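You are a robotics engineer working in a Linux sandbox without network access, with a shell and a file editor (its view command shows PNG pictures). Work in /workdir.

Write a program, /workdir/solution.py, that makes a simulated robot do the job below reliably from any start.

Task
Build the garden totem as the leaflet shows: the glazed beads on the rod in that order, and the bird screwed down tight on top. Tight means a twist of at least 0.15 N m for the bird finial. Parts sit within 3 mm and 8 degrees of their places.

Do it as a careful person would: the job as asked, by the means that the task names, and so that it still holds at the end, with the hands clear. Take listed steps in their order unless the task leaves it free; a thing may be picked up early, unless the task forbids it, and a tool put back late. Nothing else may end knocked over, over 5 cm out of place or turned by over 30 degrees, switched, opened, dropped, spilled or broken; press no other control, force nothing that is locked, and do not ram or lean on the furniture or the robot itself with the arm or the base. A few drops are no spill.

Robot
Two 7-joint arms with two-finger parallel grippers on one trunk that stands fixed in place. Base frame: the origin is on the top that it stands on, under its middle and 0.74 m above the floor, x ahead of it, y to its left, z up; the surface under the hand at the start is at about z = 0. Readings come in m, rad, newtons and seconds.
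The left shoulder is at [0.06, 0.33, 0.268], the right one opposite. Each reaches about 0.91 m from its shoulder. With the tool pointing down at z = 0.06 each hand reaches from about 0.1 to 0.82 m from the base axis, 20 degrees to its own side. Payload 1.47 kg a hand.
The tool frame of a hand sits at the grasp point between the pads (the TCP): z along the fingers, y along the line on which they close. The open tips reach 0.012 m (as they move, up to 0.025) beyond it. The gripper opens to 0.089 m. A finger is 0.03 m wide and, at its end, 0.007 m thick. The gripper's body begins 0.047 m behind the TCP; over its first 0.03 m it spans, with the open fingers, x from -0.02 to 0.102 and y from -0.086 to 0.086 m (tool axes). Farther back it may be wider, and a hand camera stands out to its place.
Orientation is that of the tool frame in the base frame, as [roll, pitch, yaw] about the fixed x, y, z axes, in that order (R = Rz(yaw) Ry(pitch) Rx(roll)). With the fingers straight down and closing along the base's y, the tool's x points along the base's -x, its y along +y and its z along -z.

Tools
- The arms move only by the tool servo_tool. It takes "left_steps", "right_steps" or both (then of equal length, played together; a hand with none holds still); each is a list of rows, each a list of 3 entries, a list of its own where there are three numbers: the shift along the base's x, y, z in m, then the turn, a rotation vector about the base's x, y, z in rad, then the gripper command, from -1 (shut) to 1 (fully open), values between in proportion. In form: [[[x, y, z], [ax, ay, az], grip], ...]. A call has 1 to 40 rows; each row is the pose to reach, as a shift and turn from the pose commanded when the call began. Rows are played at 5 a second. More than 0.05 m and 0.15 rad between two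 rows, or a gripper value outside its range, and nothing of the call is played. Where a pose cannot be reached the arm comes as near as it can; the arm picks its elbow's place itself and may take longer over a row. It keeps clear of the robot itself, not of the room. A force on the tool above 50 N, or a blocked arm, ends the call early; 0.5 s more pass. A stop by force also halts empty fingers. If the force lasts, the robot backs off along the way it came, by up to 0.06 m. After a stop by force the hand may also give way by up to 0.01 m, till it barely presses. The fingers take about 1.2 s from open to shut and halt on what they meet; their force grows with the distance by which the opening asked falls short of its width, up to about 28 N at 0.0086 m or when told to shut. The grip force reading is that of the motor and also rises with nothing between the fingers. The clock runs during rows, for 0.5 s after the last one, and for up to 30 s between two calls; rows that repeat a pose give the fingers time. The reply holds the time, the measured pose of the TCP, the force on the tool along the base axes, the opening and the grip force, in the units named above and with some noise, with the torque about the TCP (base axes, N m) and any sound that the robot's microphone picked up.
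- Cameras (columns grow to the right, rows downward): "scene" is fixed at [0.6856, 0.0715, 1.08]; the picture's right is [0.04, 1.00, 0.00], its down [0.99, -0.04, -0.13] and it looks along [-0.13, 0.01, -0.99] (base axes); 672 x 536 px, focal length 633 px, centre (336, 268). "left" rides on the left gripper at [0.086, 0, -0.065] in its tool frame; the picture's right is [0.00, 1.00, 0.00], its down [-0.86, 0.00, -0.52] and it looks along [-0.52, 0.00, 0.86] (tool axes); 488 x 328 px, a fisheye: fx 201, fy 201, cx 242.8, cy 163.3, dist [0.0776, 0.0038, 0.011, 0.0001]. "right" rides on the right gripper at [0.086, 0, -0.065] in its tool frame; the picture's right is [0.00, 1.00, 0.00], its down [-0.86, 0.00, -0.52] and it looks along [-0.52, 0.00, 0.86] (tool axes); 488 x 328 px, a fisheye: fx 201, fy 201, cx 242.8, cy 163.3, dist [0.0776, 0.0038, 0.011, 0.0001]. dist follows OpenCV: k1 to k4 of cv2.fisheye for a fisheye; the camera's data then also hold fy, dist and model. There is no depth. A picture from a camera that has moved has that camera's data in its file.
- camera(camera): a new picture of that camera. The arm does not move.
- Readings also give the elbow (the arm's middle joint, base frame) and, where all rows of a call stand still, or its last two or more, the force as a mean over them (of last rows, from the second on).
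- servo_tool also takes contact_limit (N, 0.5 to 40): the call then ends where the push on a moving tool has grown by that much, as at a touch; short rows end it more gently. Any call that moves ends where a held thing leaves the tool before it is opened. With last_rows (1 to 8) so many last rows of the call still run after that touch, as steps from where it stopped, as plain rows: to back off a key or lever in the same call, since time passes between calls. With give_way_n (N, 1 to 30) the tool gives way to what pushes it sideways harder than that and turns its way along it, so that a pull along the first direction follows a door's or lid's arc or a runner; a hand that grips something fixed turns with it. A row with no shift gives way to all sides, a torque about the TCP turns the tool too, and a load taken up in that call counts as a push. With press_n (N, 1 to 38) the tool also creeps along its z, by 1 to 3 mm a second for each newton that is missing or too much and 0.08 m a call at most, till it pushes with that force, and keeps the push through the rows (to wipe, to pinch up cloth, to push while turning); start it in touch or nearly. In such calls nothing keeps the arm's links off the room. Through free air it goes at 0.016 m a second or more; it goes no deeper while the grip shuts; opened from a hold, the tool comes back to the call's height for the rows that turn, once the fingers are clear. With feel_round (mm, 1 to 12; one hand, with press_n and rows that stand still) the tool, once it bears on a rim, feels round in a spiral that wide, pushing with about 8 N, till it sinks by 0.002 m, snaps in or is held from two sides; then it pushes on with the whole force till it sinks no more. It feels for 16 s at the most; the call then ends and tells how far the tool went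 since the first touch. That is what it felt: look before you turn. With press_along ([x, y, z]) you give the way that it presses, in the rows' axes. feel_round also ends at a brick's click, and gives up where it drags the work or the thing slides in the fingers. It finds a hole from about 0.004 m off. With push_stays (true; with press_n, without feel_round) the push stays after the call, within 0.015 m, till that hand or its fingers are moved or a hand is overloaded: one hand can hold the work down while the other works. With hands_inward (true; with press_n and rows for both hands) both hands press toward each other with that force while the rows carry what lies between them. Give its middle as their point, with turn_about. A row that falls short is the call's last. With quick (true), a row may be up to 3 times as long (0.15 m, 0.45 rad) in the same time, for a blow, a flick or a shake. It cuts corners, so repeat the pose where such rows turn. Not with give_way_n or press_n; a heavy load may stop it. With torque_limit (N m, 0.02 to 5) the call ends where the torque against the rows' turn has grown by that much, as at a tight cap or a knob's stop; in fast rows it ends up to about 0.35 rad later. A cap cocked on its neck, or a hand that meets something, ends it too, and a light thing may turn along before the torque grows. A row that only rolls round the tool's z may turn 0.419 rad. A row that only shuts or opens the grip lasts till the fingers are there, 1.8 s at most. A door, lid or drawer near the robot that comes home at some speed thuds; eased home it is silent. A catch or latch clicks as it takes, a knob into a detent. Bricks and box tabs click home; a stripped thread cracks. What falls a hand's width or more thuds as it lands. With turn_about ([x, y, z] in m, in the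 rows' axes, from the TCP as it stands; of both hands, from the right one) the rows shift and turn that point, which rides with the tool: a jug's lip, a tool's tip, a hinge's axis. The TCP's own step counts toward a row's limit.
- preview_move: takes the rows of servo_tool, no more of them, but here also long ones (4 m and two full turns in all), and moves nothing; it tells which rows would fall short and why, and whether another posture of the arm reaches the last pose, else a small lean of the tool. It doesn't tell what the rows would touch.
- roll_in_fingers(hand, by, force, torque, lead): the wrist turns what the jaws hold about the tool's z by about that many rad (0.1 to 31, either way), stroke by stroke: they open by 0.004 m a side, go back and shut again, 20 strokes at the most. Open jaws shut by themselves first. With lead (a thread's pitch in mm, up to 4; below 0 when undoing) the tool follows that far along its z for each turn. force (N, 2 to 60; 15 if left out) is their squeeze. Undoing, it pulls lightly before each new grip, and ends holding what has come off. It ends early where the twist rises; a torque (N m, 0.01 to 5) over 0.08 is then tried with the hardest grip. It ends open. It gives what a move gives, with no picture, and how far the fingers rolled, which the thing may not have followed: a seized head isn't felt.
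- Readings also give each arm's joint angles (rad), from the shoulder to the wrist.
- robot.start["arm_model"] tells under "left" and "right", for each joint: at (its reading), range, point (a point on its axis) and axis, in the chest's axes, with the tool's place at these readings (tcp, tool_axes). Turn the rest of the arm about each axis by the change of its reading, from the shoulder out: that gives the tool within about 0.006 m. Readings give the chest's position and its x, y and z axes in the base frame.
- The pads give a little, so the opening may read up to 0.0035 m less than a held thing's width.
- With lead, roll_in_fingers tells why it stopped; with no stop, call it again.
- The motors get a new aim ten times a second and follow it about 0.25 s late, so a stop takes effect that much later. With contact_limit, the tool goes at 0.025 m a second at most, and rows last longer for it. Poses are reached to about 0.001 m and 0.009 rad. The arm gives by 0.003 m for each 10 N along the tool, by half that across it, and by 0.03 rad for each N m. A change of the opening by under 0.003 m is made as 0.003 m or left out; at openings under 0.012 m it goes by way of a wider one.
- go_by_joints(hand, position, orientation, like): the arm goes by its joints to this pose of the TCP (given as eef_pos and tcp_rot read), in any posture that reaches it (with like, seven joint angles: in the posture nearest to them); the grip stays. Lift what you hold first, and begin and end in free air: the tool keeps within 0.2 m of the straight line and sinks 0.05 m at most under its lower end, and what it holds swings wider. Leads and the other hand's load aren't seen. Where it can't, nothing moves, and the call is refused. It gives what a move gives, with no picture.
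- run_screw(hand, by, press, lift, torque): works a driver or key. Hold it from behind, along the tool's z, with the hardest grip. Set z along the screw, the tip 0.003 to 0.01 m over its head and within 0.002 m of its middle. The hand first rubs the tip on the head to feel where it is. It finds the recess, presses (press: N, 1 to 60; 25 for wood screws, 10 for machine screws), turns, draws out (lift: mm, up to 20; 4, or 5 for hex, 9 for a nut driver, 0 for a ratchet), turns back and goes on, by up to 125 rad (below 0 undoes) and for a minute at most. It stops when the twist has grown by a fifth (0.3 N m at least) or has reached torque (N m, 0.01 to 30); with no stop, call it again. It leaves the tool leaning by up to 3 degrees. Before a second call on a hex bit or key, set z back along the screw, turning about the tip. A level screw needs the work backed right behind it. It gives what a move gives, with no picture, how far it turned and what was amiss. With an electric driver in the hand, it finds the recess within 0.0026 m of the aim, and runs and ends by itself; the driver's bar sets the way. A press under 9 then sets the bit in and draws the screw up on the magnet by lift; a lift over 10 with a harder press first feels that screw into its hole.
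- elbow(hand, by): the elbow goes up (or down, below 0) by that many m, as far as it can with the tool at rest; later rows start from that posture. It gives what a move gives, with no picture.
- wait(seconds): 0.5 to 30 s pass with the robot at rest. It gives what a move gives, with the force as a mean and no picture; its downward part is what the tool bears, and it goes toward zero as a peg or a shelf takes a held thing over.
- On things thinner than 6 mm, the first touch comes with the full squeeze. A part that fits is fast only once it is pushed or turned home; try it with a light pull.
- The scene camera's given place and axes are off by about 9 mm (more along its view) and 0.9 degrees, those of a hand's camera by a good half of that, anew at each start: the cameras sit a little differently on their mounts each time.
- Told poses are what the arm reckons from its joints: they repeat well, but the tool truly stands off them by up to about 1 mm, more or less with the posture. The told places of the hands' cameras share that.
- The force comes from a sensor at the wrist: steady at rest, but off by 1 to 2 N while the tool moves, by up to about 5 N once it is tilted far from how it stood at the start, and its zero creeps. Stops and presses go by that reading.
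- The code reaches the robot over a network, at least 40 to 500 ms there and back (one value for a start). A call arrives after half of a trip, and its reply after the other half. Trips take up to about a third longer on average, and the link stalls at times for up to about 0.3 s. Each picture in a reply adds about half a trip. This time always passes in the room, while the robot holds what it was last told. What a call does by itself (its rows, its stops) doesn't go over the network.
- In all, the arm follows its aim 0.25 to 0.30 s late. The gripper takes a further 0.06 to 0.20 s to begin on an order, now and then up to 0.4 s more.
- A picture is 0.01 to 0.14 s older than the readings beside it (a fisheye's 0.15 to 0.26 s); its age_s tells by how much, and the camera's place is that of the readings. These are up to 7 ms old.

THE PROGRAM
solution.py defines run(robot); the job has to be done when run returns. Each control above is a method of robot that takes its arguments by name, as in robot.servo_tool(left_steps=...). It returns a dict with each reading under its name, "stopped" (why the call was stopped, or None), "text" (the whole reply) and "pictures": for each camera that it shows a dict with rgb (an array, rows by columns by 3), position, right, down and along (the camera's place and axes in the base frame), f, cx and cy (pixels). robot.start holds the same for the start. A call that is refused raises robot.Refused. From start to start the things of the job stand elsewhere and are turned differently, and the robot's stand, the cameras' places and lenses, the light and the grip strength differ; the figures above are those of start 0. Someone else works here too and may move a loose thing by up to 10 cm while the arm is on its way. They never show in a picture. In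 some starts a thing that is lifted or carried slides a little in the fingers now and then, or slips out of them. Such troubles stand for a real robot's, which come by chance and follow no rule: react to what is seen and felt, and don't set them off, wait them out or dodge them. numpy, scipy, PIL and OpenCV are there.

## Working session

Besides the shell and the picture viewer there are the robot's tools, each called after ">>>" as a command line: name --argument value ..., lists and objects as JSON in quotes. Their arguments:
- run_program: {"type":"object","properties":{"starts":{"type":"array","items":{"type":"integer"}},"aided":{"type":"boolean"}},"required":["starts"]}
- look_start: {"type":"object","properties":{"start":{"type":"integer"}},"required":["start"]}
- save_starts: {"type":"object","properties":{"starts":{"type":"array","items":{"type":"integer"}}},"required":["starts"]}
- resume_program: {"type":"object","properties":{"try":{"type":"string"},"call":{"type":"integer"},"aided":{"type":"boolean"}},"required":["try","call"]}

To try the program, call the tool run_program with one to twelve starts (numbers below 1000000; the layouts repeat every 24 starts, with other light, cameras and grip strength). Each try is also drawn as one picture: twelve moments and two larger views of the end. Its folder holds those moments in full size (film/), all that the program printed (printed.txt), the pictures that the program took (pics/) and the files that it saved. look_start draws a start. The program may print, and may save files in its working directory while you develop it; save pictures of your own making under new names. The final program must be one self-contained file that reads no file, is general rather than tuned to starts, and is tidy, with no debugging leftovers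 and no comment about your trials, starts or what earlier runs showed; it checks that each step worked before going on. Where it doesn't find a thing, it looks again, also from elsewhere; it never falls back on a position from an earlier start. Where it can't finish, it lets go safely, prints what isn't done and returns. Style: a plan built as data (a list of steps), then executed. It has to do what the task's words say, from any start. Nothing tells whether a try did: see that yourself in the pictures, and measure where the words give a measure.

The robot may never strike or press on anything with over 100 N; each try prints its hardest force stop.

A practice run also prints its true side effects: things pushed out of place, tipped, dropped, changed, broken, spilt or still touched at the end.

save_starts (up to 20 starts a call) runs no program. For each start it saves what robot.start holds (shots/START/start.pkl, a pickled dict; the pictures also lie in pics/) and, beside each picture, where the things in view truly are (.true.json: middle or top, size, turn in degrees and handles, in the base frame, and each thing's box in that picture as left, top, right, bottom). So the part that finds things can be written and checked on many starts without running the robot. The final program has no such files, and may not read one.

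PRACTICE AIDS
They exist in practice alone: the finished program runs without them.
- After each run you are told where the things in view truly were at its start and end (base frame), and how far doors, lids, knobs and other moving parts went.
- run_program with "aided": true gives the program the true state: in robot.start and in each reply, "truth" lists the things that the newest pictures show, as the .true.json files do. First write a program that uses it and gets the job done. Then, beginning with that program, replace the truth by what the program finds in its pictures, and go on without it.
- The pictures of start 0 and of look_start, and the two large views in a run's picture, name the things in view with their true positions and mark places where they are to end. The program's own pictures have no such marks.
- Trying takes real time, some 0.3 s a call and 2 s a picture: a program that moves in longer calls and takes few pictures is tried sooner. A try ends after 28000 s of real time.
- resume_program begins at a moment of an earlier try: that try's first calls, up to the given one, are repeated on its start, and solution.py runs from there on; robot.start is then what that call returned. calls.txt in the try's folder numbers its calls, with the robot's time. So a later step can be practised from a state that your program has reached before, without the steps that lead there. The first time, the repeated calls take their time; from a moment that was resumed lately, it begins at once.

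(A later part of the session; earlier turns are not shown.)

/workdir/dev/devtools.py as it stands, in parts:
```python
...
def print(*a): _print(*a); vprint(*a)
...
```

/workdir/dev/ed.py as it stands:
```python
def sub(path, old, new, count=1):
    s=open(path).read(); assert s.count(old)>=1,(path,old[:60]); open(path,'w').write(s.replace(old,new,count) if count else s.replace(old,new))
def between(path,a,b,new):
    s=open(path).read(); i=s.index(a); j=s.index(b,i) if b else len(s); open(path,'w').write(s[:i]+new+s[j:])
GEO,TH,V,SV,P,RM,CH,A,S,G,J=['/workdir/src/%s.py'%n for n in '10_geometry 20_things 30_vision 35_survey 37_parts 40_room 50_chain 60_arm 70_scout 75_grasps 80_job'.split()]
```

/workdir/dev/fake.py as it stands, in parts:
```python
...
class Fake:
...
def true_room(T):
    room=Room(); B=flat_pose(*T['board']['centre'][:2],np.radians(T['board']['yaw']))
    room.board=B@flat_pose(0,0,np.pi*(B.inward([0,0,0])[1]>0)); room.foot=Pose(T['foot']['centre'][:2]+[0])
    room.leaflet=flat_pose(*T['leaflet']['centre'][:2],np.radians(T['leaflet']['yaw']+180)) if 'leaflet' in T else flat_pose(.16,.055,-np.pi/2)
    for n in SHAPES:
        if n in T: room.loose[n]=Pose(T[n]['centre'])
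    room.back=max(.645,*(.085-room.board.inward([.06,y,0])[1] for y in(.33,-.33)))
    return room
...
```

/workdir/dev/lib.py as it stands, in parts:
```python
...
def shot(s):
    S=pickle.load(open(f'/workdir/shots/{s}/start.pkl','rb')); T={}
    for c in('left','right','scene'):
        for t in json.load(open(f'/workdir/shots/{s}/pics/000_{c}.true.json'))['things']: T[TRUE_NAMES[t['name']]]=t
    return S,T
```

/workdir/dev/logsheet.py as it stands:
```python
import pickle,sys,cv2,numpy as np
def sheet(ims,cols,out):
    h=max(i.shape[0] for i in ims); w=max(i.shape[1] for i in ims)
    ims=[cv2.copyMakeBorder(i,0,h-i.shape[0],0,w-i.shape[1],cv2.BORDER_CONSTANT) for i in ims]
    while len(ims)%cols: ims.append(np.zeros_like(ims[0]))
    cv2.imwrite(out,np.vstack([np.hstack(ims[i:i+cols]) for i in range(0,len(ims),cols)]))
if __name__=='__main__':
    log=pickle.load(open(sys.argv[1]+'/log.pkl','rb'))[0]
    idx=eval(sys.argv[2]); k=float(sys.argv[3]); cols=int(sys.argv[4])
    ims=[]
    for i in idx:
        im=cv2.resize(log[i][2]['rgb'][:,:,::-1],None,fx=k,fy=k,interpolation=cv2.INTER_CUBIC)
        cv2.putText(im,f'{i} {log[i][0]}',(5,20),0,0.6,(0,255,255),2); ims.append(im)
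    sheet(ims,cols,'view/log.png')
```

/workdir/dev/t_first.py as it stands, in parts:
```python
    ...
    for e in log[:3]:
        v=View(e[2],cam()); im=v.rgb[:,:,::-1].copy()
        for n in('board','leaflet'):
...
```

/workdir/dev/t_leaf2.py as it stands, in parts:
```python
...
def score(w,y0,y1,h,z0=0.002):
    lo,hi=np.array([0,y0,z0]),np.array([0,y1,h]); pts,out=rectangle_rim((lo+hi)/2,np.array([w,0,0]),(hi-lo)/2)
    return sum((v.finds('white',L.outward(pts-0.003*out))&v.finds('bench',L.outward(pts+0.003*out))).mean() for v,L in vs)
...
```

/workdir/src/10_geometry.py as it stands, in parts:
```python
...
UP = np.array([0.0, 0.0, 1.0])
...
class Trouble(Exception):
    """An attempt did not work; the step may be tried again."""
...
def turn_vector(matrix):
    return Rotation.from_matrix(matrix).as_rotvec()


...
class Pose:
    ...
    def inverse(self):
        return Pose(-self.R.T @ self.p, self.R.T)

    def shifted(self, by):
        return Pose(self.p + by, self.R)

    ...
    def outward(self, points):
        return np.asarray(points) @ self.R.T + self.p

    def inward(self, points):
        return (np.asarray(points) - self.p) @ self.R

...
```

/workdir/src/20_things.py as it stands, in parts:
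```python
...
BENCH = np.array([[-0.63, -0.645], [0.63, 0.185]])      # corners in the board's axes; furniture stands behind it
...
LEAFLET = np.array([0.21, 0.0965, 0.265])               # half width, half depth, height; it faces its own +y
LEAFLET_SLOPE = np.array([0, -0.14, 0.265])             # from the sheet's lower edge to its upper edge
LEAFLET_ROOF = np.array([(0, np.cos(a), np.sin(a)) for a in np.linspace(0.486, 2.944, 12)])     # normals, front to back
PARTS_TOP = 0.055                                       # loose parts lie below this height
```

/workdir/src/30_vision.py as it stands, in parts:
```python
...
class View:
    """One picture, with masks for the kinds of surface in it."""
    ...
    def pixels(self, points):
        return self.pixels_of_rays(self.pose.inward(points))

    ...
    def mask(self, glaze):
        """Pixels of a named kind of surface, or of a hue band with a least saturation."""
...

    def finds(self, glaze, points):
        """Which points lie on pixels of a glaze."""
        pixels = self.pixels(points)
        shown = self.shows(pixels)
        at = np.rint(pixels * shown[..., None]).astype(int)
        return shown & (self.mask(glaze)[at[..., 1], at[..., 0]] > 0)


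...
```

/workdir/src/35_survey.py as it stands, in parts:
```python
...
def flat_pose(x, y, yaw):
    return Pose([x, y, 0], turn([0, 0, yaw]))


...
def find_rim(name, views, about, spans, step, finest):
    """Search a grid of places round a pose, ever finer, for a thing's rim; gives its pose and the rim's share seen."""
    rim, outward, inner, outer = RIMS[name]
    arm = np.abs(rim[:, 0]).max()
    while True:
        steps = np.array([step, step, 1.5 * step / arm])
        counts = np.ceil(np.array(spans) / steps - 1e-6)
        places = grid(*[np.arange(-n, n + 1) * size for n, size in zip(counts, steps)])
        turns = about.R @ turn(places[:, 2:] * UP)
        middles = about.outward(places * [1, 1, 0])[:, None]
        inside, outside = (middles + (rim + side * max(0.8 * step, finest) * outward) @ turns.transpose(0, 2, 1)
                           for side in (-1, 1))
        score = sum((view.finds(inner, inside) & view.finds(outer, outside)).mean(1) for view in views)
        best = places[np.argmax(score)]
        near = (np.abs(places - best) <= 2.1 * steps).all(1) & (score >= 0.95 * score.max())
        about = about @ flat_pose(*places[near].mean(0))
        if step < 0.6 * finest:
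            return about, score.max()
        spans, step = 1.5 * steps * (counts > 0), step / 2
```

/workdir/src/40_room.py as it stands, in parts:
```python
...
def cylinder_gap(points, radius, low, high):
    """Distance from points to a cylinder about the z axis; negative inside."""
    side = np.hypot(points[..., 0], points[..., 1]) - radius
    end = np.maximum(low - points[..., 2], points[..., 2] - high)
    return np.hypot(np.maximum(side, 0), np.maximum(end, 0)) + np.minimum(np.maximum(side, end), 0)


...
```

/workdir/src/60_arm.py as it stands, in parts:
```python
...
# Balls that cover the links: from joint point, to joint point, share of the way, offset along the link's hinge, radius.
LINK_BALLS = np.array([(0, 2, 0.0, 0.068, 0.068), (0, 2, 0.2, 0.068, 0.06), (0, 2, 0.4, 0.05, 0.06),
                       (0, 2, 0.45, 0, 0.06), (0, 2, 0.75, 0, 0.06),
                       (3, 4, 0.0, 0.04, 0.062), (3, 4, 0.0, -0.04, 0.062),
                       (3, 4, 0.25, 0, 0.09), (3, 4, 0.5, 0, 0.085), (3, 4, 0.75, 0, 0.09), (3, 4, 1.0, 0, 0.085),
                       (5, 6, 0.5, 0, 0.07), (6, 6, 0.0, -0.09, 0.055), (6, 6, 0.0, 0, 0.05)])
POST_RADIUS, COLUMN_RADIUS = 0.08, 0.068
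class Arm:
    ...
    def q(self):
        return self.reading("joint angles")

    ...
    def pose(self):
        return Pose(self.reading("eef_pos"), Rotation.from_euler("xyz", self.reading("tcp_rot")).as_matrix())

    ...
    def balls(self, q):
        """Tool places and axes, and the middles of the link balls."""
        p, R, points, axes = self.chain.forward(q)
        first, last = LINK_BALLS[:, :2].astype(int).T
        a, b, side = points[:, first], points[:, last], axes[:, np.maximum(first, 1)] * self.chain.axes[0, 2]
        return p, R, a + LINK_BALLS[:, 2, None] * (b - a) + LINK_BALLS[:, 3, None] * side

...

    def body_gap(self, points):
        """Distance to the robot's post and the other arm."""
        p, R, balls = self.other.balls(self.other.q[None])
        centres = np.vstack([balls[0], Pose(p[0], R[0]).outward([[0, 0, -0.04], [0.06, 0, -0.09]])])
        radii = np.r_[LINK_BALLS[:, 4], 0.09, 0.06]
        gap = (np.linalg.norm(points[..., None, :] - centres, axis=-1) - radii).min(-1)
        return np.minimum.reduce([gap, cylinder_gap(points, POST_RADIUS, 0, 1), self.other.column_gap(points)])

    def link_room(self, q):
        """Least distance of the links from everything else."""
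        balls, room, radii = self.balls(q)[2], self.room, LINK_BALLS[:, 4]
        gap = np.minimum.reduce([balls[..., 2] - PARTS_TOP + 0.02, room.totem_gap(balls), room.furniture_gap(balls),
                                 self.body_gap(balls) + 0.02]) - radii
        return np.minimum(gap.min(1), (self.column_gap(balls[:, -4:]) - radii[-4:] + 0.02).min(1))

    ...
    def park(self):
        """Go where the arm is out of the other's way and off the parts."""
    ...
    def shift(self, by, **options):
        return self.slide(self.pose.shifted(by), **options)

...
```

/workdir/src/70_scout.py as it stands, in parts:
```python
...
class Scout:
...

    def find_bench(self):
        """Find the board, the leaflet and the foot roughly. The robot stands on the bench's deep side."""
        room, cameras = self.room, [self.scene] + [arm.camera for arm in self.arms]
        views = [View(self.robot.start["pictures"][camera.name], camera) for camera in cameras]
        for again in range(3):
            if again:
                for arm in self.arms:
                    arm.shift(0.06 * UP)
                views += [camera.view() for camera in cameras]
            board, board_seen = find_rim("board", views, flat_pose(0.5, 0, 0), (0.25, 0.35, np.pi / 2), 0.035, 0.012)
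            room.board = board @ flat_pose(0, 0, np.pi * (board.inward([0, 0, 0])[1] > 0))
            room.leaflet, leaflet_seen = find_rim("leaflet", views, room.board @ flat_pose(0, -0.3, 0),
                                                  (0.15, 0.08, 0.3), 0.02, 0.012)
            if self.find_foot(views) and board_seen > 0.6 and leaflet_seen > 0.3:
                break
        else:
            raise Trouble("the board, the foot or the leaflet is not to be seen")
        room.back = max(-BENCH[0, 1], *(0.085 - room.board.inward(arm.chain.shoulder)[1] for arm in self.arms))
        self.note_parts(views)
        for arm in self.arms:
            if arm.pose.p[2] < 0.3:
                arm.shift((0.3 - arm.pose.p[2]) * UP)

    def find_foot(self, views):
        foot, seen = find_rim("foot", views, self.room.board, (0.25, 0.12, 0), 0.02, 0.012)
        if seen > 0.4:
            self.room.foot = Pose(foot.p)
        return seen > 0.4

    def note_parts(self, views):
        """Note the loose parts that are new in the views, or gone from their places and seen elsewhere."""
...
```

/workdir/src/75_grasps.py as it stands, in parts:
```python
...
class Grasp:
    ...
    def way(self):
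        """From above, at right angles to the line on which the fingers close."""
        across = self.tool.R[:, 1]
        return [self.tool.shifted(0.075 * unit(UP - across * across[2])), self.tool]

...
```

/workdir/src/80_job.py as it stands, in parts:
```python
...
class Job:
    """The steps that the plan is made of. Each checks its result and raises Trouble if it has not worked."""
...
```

>>> run_program --starts '[141]' --aided true

```text
start 141: the program ran to its end; ended at 12 s after 18 calls; force stops 0; side effects: none; picture: runs/029_start141/film.png
truly, at the start (base frame, m): ribbed drum bead middle [0.551, 0.322, 0.031], turned -8.0 degrees; disc bead middle [0.334, -0.04, 0.02], turned -8.0 degrees; ball bead middle [0.57, 0.051, 0.032], turned 42.0 degrees; fluted bead middle [0.426, 0.364, 0.021], turned -114.0 degrees; cone bead middle [0.431, -0.034, 0.029], turned 29.0 degrees; barrel bead middle [0.552, 0.13, 0.025], turned 160.0 degrees; bird finial middle [0.621, 0.225, 0.015], turned -29.0 degrees; lozenge bead middle [0.385, -0.155, 0.029], turned 90.0 degrees; garden totem leaflet middle [0.181, 0.033, 0.133], turned 91.0 degrees; totem foot middle [0.435, 0.09, 0.12], turned 90.0 degrees; totem ware board middle [0.455, 0.09, 0.006], turned 90.0 degrees
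truly, at the end (base frame, m): ribbed drum bead middle [0.551, 0.322, 0.031], turned -8.0 degrees; disc bead middle [0.334, -0.04, 0.02], turned -8.0 degrees; ball bead middle [0.57, 0.051, 0.032], turned 42.0 degrees; fluted bead middle [0.426, 0.364, 0.021], turned -114.0 degrees; cone bead middle [0.431, -0.034, 0.029], turned 29.0 degrees; barrel bead middle [0.552, 0.13, 0.025], turned 160.0 degrees; bird finial middle [0.621, 0.225, 0.015], turned -29.0 degrees; garden totem leaflet middle [0.186, 0.0, 0.133], turned 92.0 degrees; lozenge bead middle [0.385, -0.155, 0.029], turned 90.0 degrees; totem foot middle [0.435, 0.09, 0.12], turned 90.0 degrees; totem ware board middle [0.455, 0.09, 0.006], turned 90.0 degrees
start [-0.07 -0.13 -0.13  2.   -0.02  1.26  2.95] [0.181, 0.033, 0.133] 91.0 0 False
lift [-0.07 -0.13 -0.13  1.98 -0.02  1.3   2.95] [0.181, 0.033, 0.133] 91.0 0 False
0.1 [-0.12 -0.08 -0.2   1.93  0.05  1.36  2.87] [0.181, 0.033, 0.133] 91.0 0 False
0.2 [-0.17 -0.04 -0.26  1.89  0.1   1.42  2.79] [0.181, 0.033, 0.133] 91.0 0 False
0.3 [-0.22  0.   -0.31  1.85  0.16  1.49  2.73] [0.186, 0.0, 0.133] 92.0 0 True
0.45 [ 0.23  0.07 -0.93  1.79  0.24  1.59  2.62] [0.186, 0.0, 0.133] 92.0 0 False
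0.6 [ 0.36  0.12 -1.21  1.73  0.32  1.67  2.53] [0.186, 0.0, 0.133] 92.0 0 False
0.8 [ 0.52  0.23 -1.61  1.65  0.45  1.81  2.37] [0.186, 0.0, 0.133] 92.0 0 False
1 [ 0.64  0.34 -1.97  1.57  0.59  1.94  2.21] [0.186, 0.0, 0.133] 92.0 0 False
```

```bash
cd /workdir
python - <<'EOF'
exec(open('dev/ed.py').read())
sub(TH,"LEAFLET_SLOPE = np.array([0, -0.14, 0.265])             #","LEAFLET_SLOPE = np.array([0, -0.157, 0.265])            #")
sub(TH,"np.linspace(0.486, 2.944, 12)","np.linspace(0.535, 3.005, 12)")
sub(A,"(0, 2, 0.0, 0.068, 0.068), (0, 2, 0.2, 0.068, 0.06), (0, 2, 0.4, 0.05, 0.06),","(0, 2, 0.0, 0.068, 0.063), (0, 2, 0.2, 0.068, 0.063), (0, 2, 0.4, 0.05, 0.063),")
EOF
cat > dev/t_rough.py <<'EOF'
import sys; exec(open('dev/lib.py').read()); exec(open('dev/fake.py').read())
from multiprocessing import Pool
def cases():
    for s in range(40):
        if s!=2: yield (s,*shot(s))
    for f in sorted(glob.glob('runs/02[3-9]*/log.pkl')+glob.glob('runs/0[3-9]*/log.pkl')):
        log,T,calls,S=pickle.load(open(f,'rb')); TT={}
        if len(log)<3 or 'arm_model' not in S or len(S.get('left_eef_pos',[]))!=3 or S['t']>0: continue
        for e in log[::-1]: TT.update(e[4])
        yield f.split('/')[1],dict(S,pictures={e[1]:e[2] for e in log[:3]}),TT
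def one(c):
    tag,S,T=c
    if 'leaflet' not in T or 'board' not in T: return tag,None
    true=true_room(T); job=Job(Fake(S)); seen=[]
    global find_rim
    old=find_rim
    def fr(*a):
        r=old(*a); seen.append(r[1]); return r
    find_rim=fr
    try: job.scout.find_bench()
    except Exception as e: return f'{tag} ERR {e!r} {np.round(seen,2)}',None
    finally: find_rim=old
    out=[]
    for n in('board','leaflet','foot'):
        d=getattr(true,n).inverse()@getattr(job.room,n); out+=[*(d.p[:2]*1e3),np.degrees(turn_vector(d.R)[2])]
    return tag,out+seen[:3]
if __name__=='__main__':
    with Pool(2) as p: R=list(p.imap(one,cases()))
    print([t for t,o in R if o is None]); tags=[t for t,o in R if o]; E=np.array([o for t,o in R if o])
    print(len(E)); print('rms',np.sqrt((E**2).mean(0))); print('max',np.abs(E).max(0)); print('min seen',E[:,9:].min(0),'mean',E.mean(0))
    for k in np.argsort(-np.abs(E[:,3:5]).max(1))[:6]: print(tags[k],E[k])
EOF
OMP_NUM_THREADS=1 python dev/t_rough.py
python - <<'EOF'
exec(open('/workdir/dev/ed.py').read())
sub(SV,'''        score = sum((view.finds(inner, inside) & view.finds(outer, outside)).mean(1) for view in views)
''','''        score = sum((view.finds(inner, inside) & view.finds(outer, outside)).mean(1) - view.finds(outer, inside).mean(1)
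                    for view in views)
''')
sub(SV,"(score >= 0.95 * score.max())","(score >= score.max() - 0.05 * abs(score.max()))")
EOF
OMP_NUM_THREADS=1 python dev/t_rough.py
```

```text
[0]
81
rms [ 8.49  5.2   0.55 10.78  7.19  1.08  5.05  6.18  0.    1.74  1.09  2.57]
max [33.29 13.02  2.02 35.13 30.03  4.29 17.65 13.95  0.    2.39  1.71  3.  ]
min seen [0.98 0.44 1.38] mean [-1.96 -1.61  0.07 -0.24  0.05  0.25 -1.58 -0.77  0.    1.72  1.04  2.55]
028_start190 [ -6.78   2.41   0.24 -35.13  14.41   4.29  -0.09   6.68   0.     1.45   0.47   2.38]
29 [12.82  2.03  0.42 34.55  5.76 -0.56  2.72 -9.39  0.    1.98  1.06  2.38]
028_start172 [ 19.66 -13.02  -0.73  13.43 -30.03  -0.24  -4.47  -2.01   0.     1.52   0.59   2.04]
026_start154 [  1.11  -5.21   0.29  25.74  22.86  -0.68   7.34 -11.15   0.     1.11   0.79   1.38]
5 [ -2.74  -6.97   0.45  21.04 -11.04   1.86  -3.58  -4.06   0.     1.89   0.79   2.33]
025_start142 [ -0.47  -0.35   0.8    5.56 -21.02  -1.3   -6.1   -5.72   0.     1.5    0.44   2.58]
[0]
81
rms [ 7.96  5.06  0.66 12.18 10.21  1.37  5.51  6.45  0.    1.63  0.98  2.51]
max [21.4  12.39  2.18 37.57 35.32  6.28 18.41 13.95  0.    2.34  1.68  3.  ]
min seen [0.64 0.38 1.12] mean [-1.58 -1.54  0.06  0.59 -3.58  0.38 -1.67 -0.71  0.    1.59  0.91  2.47]
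028_start190 [ -6.8    6.78  -0.97 -37.57  14.29   5.12   5.15   8.83   0.     1.05   0.41   2.08]
028_start172 [ 21.4  -12.39  -0.24  10.69 -35.32  -1.29  -3.98  -1.35   0.     1.32   0.62   1.79]
30 [ -6.43  -9.69   0.24   2.26 -30.1    0.17 -11.33   0.51   0.     1.77   0.62   2.17]
29 [  8.44   0.27   0.16  27.92   5.57  -0.82   1.95 -11.83   0.     1.73   1.     2.21]
028_start187 [ -0.94  -3.75   0.    -6.97 -27.68   6.28  -1.77  -7.08   0.     1.57   0.38   2.29]
21 [-11.25  -3.16  -0.24 -17.64 -27.02  -0.22  -4.86   3.01   0.     1.2    0.38   1.83]
```

```bash
cd /workdir && python - <<'EOF'
exec(open('/workdir/dev/ed.py').read())
between(SV,"        inside, outside = (middles","        best = places",'''        offset = max(0.8 * step, finest)
        outside, inside, deep = (middles + (rim + out * outward) @ turns.transpose(0, 2, 1)
                                 for out in (offset, -offset, -offset - 0.025))
        score = sum((view.finds(inner, inside) & view.finds(outer, outside)).mean(1) - view.finds(outer, deep).mean(1)
                    for view in views)
''')
EOF
OMP_NUM_THREADS=1 python dev/t_rough.py
sed -i 's/        v=View(e\[2\],cam()); im=v.rgb\[:,:,::-1\].copy()/        v=View(e[2],cam()); im=v.rgb[:,:,::-1].copy(); im[v.masks["white"]]=im[v.masks["white"]]*[1,.8,.5]; im[v.masks["bench"]]=im[v.masks["bench"]]*[.6,1,.6]/' dev/t_first.py; OMP_NUM_THREADS=1 python dev/t_first.py 028_start190 028_start172 026_start154 | grep leaflet
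```

```text
[0]
81
rms [ 8.17  5.08  0.5  17.93  8.12  1.49  5.2   6.08  0.    1.73  0.95  2.56]
max [ 20.27  11.93   2.02 122.76  30.84   6.28  18.24  13.82   0.     2.39   1.56   3.  ]
min seen [0.98 0.32 1.33] mean [-1.6  -1.69  0.12 -1.39 -1.24  0.43 -1.67 -0.6   0.    1.7   0.9   2.53]
028_start174 [  -0.45   -6.2    -0.24 -122.76  -10.1     2.76   -8.71   -1.96    0.      2.36    0.74    3.  ]
028_start190 [ -7.21  -1.7    0.41 -39.63  13.47   5.48   0.3    7.08   0.     1.32   0.41   2.33]
028_start187 [ -3.12  -3.75   0.   -13.82 -30.84   6.28  -5.27  -4.46   0.     1.5    0.35   2.25]
32 [ -4.58   7.92   0.   -30.43 -24.16  -0.73   2.58  -3.92   0.     0.98   0.62   2.21]
026_start154 [ 0.79 -4.87  0.26 30.03 15.6  -0.72  5.16 -7.09  0.    1.05  0.56  1.33]
29 [12.82  2.03  0.42 25.78  9.3   0.46  2.72 -9.39  0.    1.98  1.15  2.38]
028_start190 leaflet [-39.63  13.47] 5.5
028_start172 leaflet [ 22.53 -24.63] 2.9
026_start154 leaflet [30.03 15.6 ] -0.7
```

View /workdir/view/cmp.png

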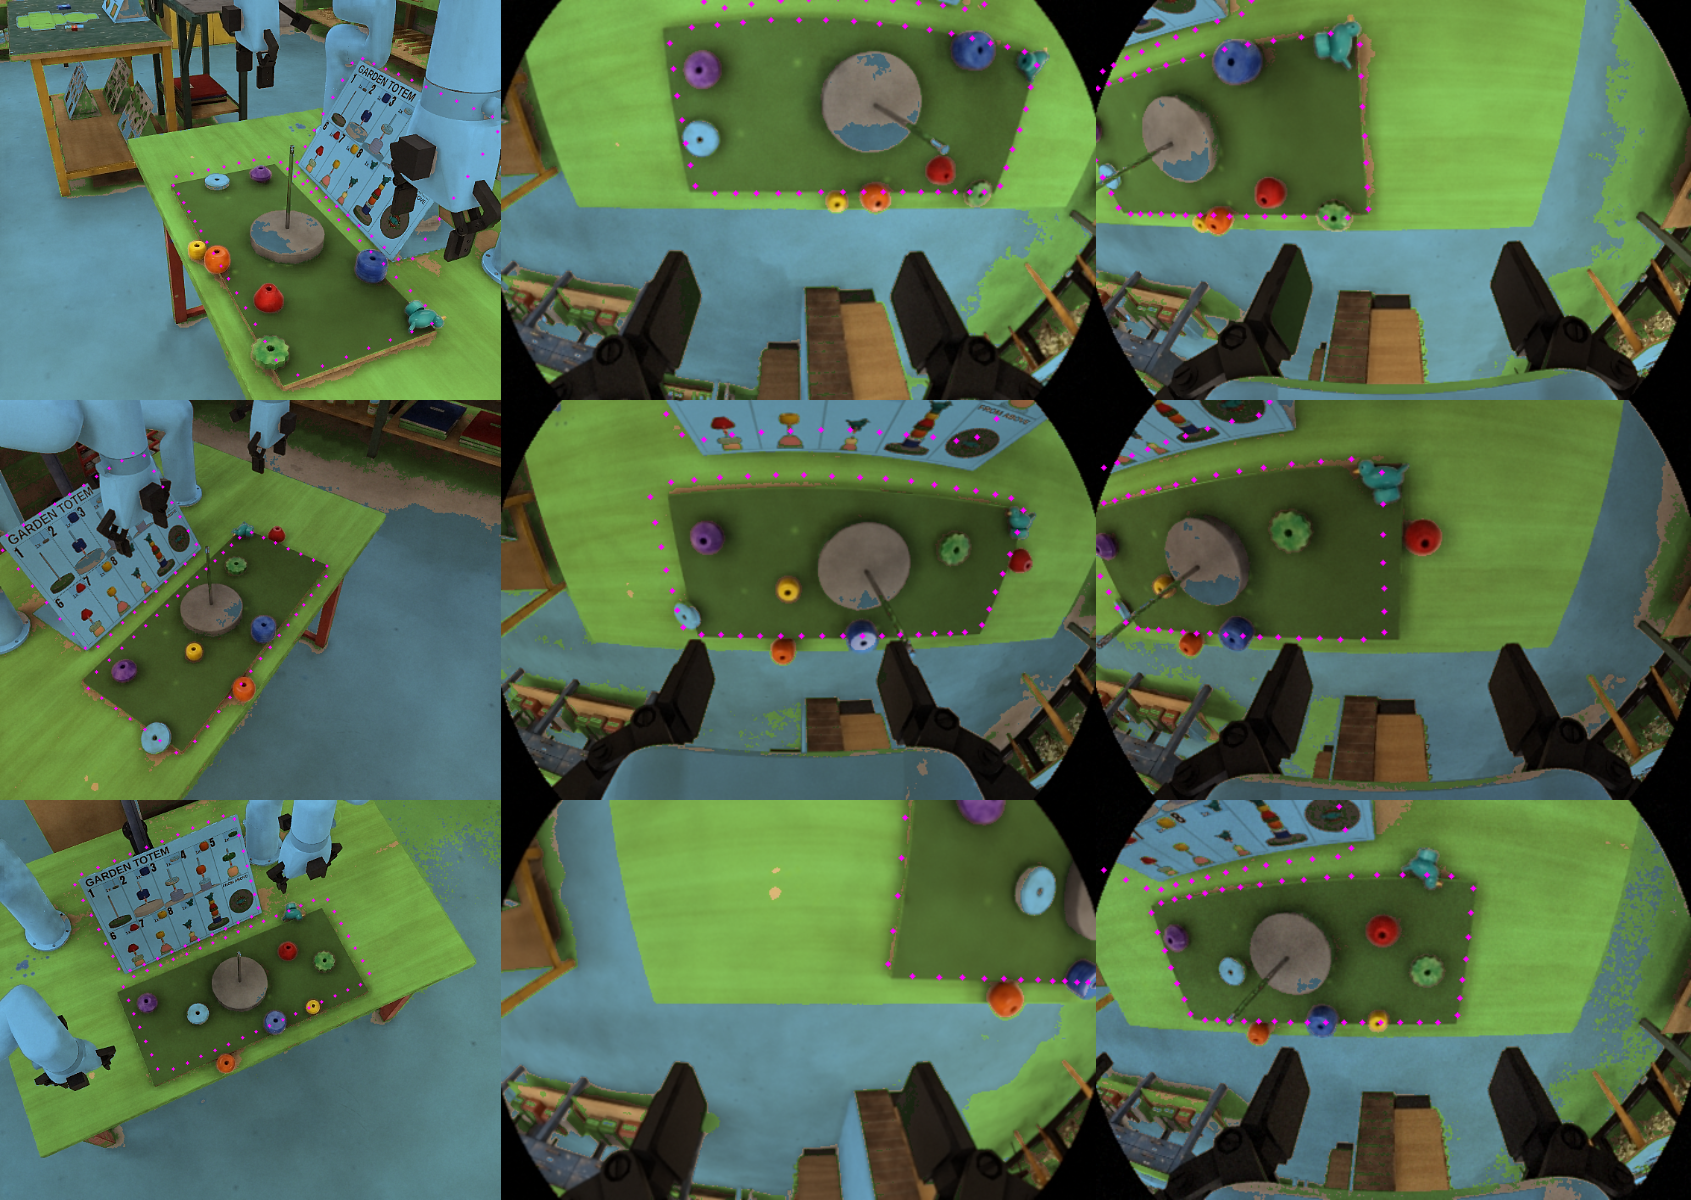

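```bash
cd /workdir && cp src/35_survey.py /tmp/sv_neg.py && python - <<'EOF'
exec(open('/workdir/dev/ed.py').read())
between(SV,"        offset = max(0.8","        best = places",'''        inside, outside = (middles + (rim + side * max(0.8 * step, finest) * outward) @ turns.transpose(0, 2, 1)
                           for side in (-1, 1))
        score = sum((view.finds(inner, inside) & view.finds(outer, outside)).mean(1) for view in views)
''')
sub(SV,"(score >= score.max() - 0.05 * abs(score.max()))","(score >= 0.95 * score.max())")
sub(V,'''    def finds(self, glaze, points):''','''    def blot(self, glaze, centres, radii):
        """Take what some balls cover out of a mask."""
        sizes = self.focal[0] * radii / np.linalg.norm(centres - self.pose.p, axis=1)
        for pixel, size in zip(self.pixels(centres), sizes):
            cv2.circle(self.mask(glaze), (round(pixel[0]), round(pixel[1])), round(size), 0, -1)

    def finds(self, glaze, points):''')
between(A,"    def body_gap(self","    def link_room",'''    def hull(self):
        """Balls that cover the whole arm as it stands: their middles and their radii."""
        column = self.chain.shoulder - np.outer([0, 0.07, 0.14, 0.21], UP)
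        hand = self.pose.outward([[0, 0, -0.04], [0.06, 0, -0.09], [0, 0, -0.17]])
        return (np.vstack([column, self.balls(self.q[None])[2][0], hand]),
                np.r_[[COLUMN_RADIUS] * 4, LINK_BALLS[:, 4], 0.09, 0.06, 0.06])

    def body_gap(self, points):
        """Distance to the robot's post and the other arm."""
        centres, radii = self.other.hull()
        gap = (np.linalg.norm(points[..., None, :] - centres, axis=-1) - radii).min(-1)
        return np.minimum(gap, cylinder_gap(points, POST_RADIUS, 0, 1))

''')
between(S,"    def find_bench(self)","    def find_foot(self",'''    def without_arms(self, view):
        """A picture of the scene camera in which the white arms cannot be taken for the leaflet or the disc."""
        for arm in self.arms:
            view.blot("white", *arm.hull())
        return view

    def overview(self):
        """A picture of the scene camera, with both arms out of the way."""
        for arm in sorted(self.arms, key=lambda arm: np.linalg.norm(arm.pose.p - self.room.foot.p)):
            arm.park()
        return self.without_arms(self.scene.view())

    def align_scene(self, scene, hand_views):
        """Shift the scene camera's mount till it shows the foot where the hand cameras do."""
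        (there, seen_there), (here, seen_here) = (find_rim("foot", views, self.room.foot, (0.04, 0.04, 0), 0.01, 0.008)
                                                  for views in ([scene], hand_views))
        if min(seen_there, seen_here) > 0.5:
            self.scene.mount = self.scene.mount.shifted((here.p - there.p) @ scene.told.R)

    def find_board(self, views):
        """Find the board, which has the robot on its far side from the bench's front edge."""
        board, seen = find_rim("board", views, flat_pose(0.5, 0, 0), (0.25, 0.35, np.pi / 2), 0.035, 0.012)
        self.room.board = board @ flat_pose(0, 0, np.pi * (board.inward([0, 0, 0])[1] > 0))
        return seen > 0.6

    def find_leaflet(self, views, finest):
        behind_board = self.room.board @ flat_pose(0, -0.3, 0)
        self.room.leaflet, seen = find_rim("leaflet", views, behind_board, (0.15, 0.08, 0.3), 0.02, finest)
        return seen > 0.25

    def find_bench(self):
        """Find the board, the foot and the leaflet roughly; gives the hand cameras' views."""
        room, cameras = self.room, [self.scene] + [arm.camera for arm in self.arms]
        scene, *views = (View(self.robot.start["pictures"][camera.name], camera) for camera in cameras)
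        for _ in range(3):
            if self.find_board([self.without_arms(scene)] + views) and self.find_foot([scene] + views):
                self.align_scene(scene, views)
                if self.find_board([scene] + views) and self.find_leaflet([scene] + views, 0.012):
                    break
            for arm in self.arms:
                arm.shift(0.06 * UP, contact_limit=8)
            scene, views = self.scene.view(), views + [arm.view() for arm in self.arms]
        else:
            raise Trouble("the board, the foot or the leaflet is not to be seen")
        room.back = max(-BENCH[0, 1], *(0.085 - room.board.inward(arm.chain.shoulder)[1] for arm in self.arms))
        self.note_parts([scene] + views)
        return views

''')
EOF
sed -i 's/    return tag,out+seen\[:3\]/    return tag,out+[seen[0],seen[-1],seen[1]]/' dev/t_rough.py; OMP_NUM_THREADS=1 python dev/t_rough.py
```

```text
[0]
81
rms [5.27 4.21 0.43 9.81 4.65 0.77 5.05 6.18 0.   1.74 1.15 2.57]
max [11.39 13.24  1.58 74.15 14.71  2.21 17.65 13.95  0.    2.39  1.68  3.  ]
min seen [0.98 0.47 1.38] mean [-2.23 -0.42 -0.06 -0.62  1.41  0.27 -1.58 -0.77  0.    1.72  1.11  2.55]
028_start179 [ 0.12 -2.29  0.85 74.15  1.1  -0.75  3.75 -5.42  0.    1.93  0.74  2.96]
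025_start142 [  3.37  -7.5   -0.24   3.65 -14.71   1.76  -6.1   -5.72   0.     1.5    0.47   2.58]
025_start131 [ -9.83  -4.9    0.24 -13.34  -0.31  -0.85  -5.28  12.79   0.     2.05   0.97   2.96]
024_start96 [-2.29 13.24 -0.24  0.71 13.2  -0.02  4.21  1.87  0.    1.27  0.79  1.5 ]
024_start82 [ -2.3   -1.35   0.36 -12.78   7.93  -0.61   1.67  -0.96   0.     1.57   1.09   2.17]
6 [-10.67  -1.17   0.24 -12.5    0.14  -0.85  -1.2    2.67   0.     2.16   0.79   2.96]
```

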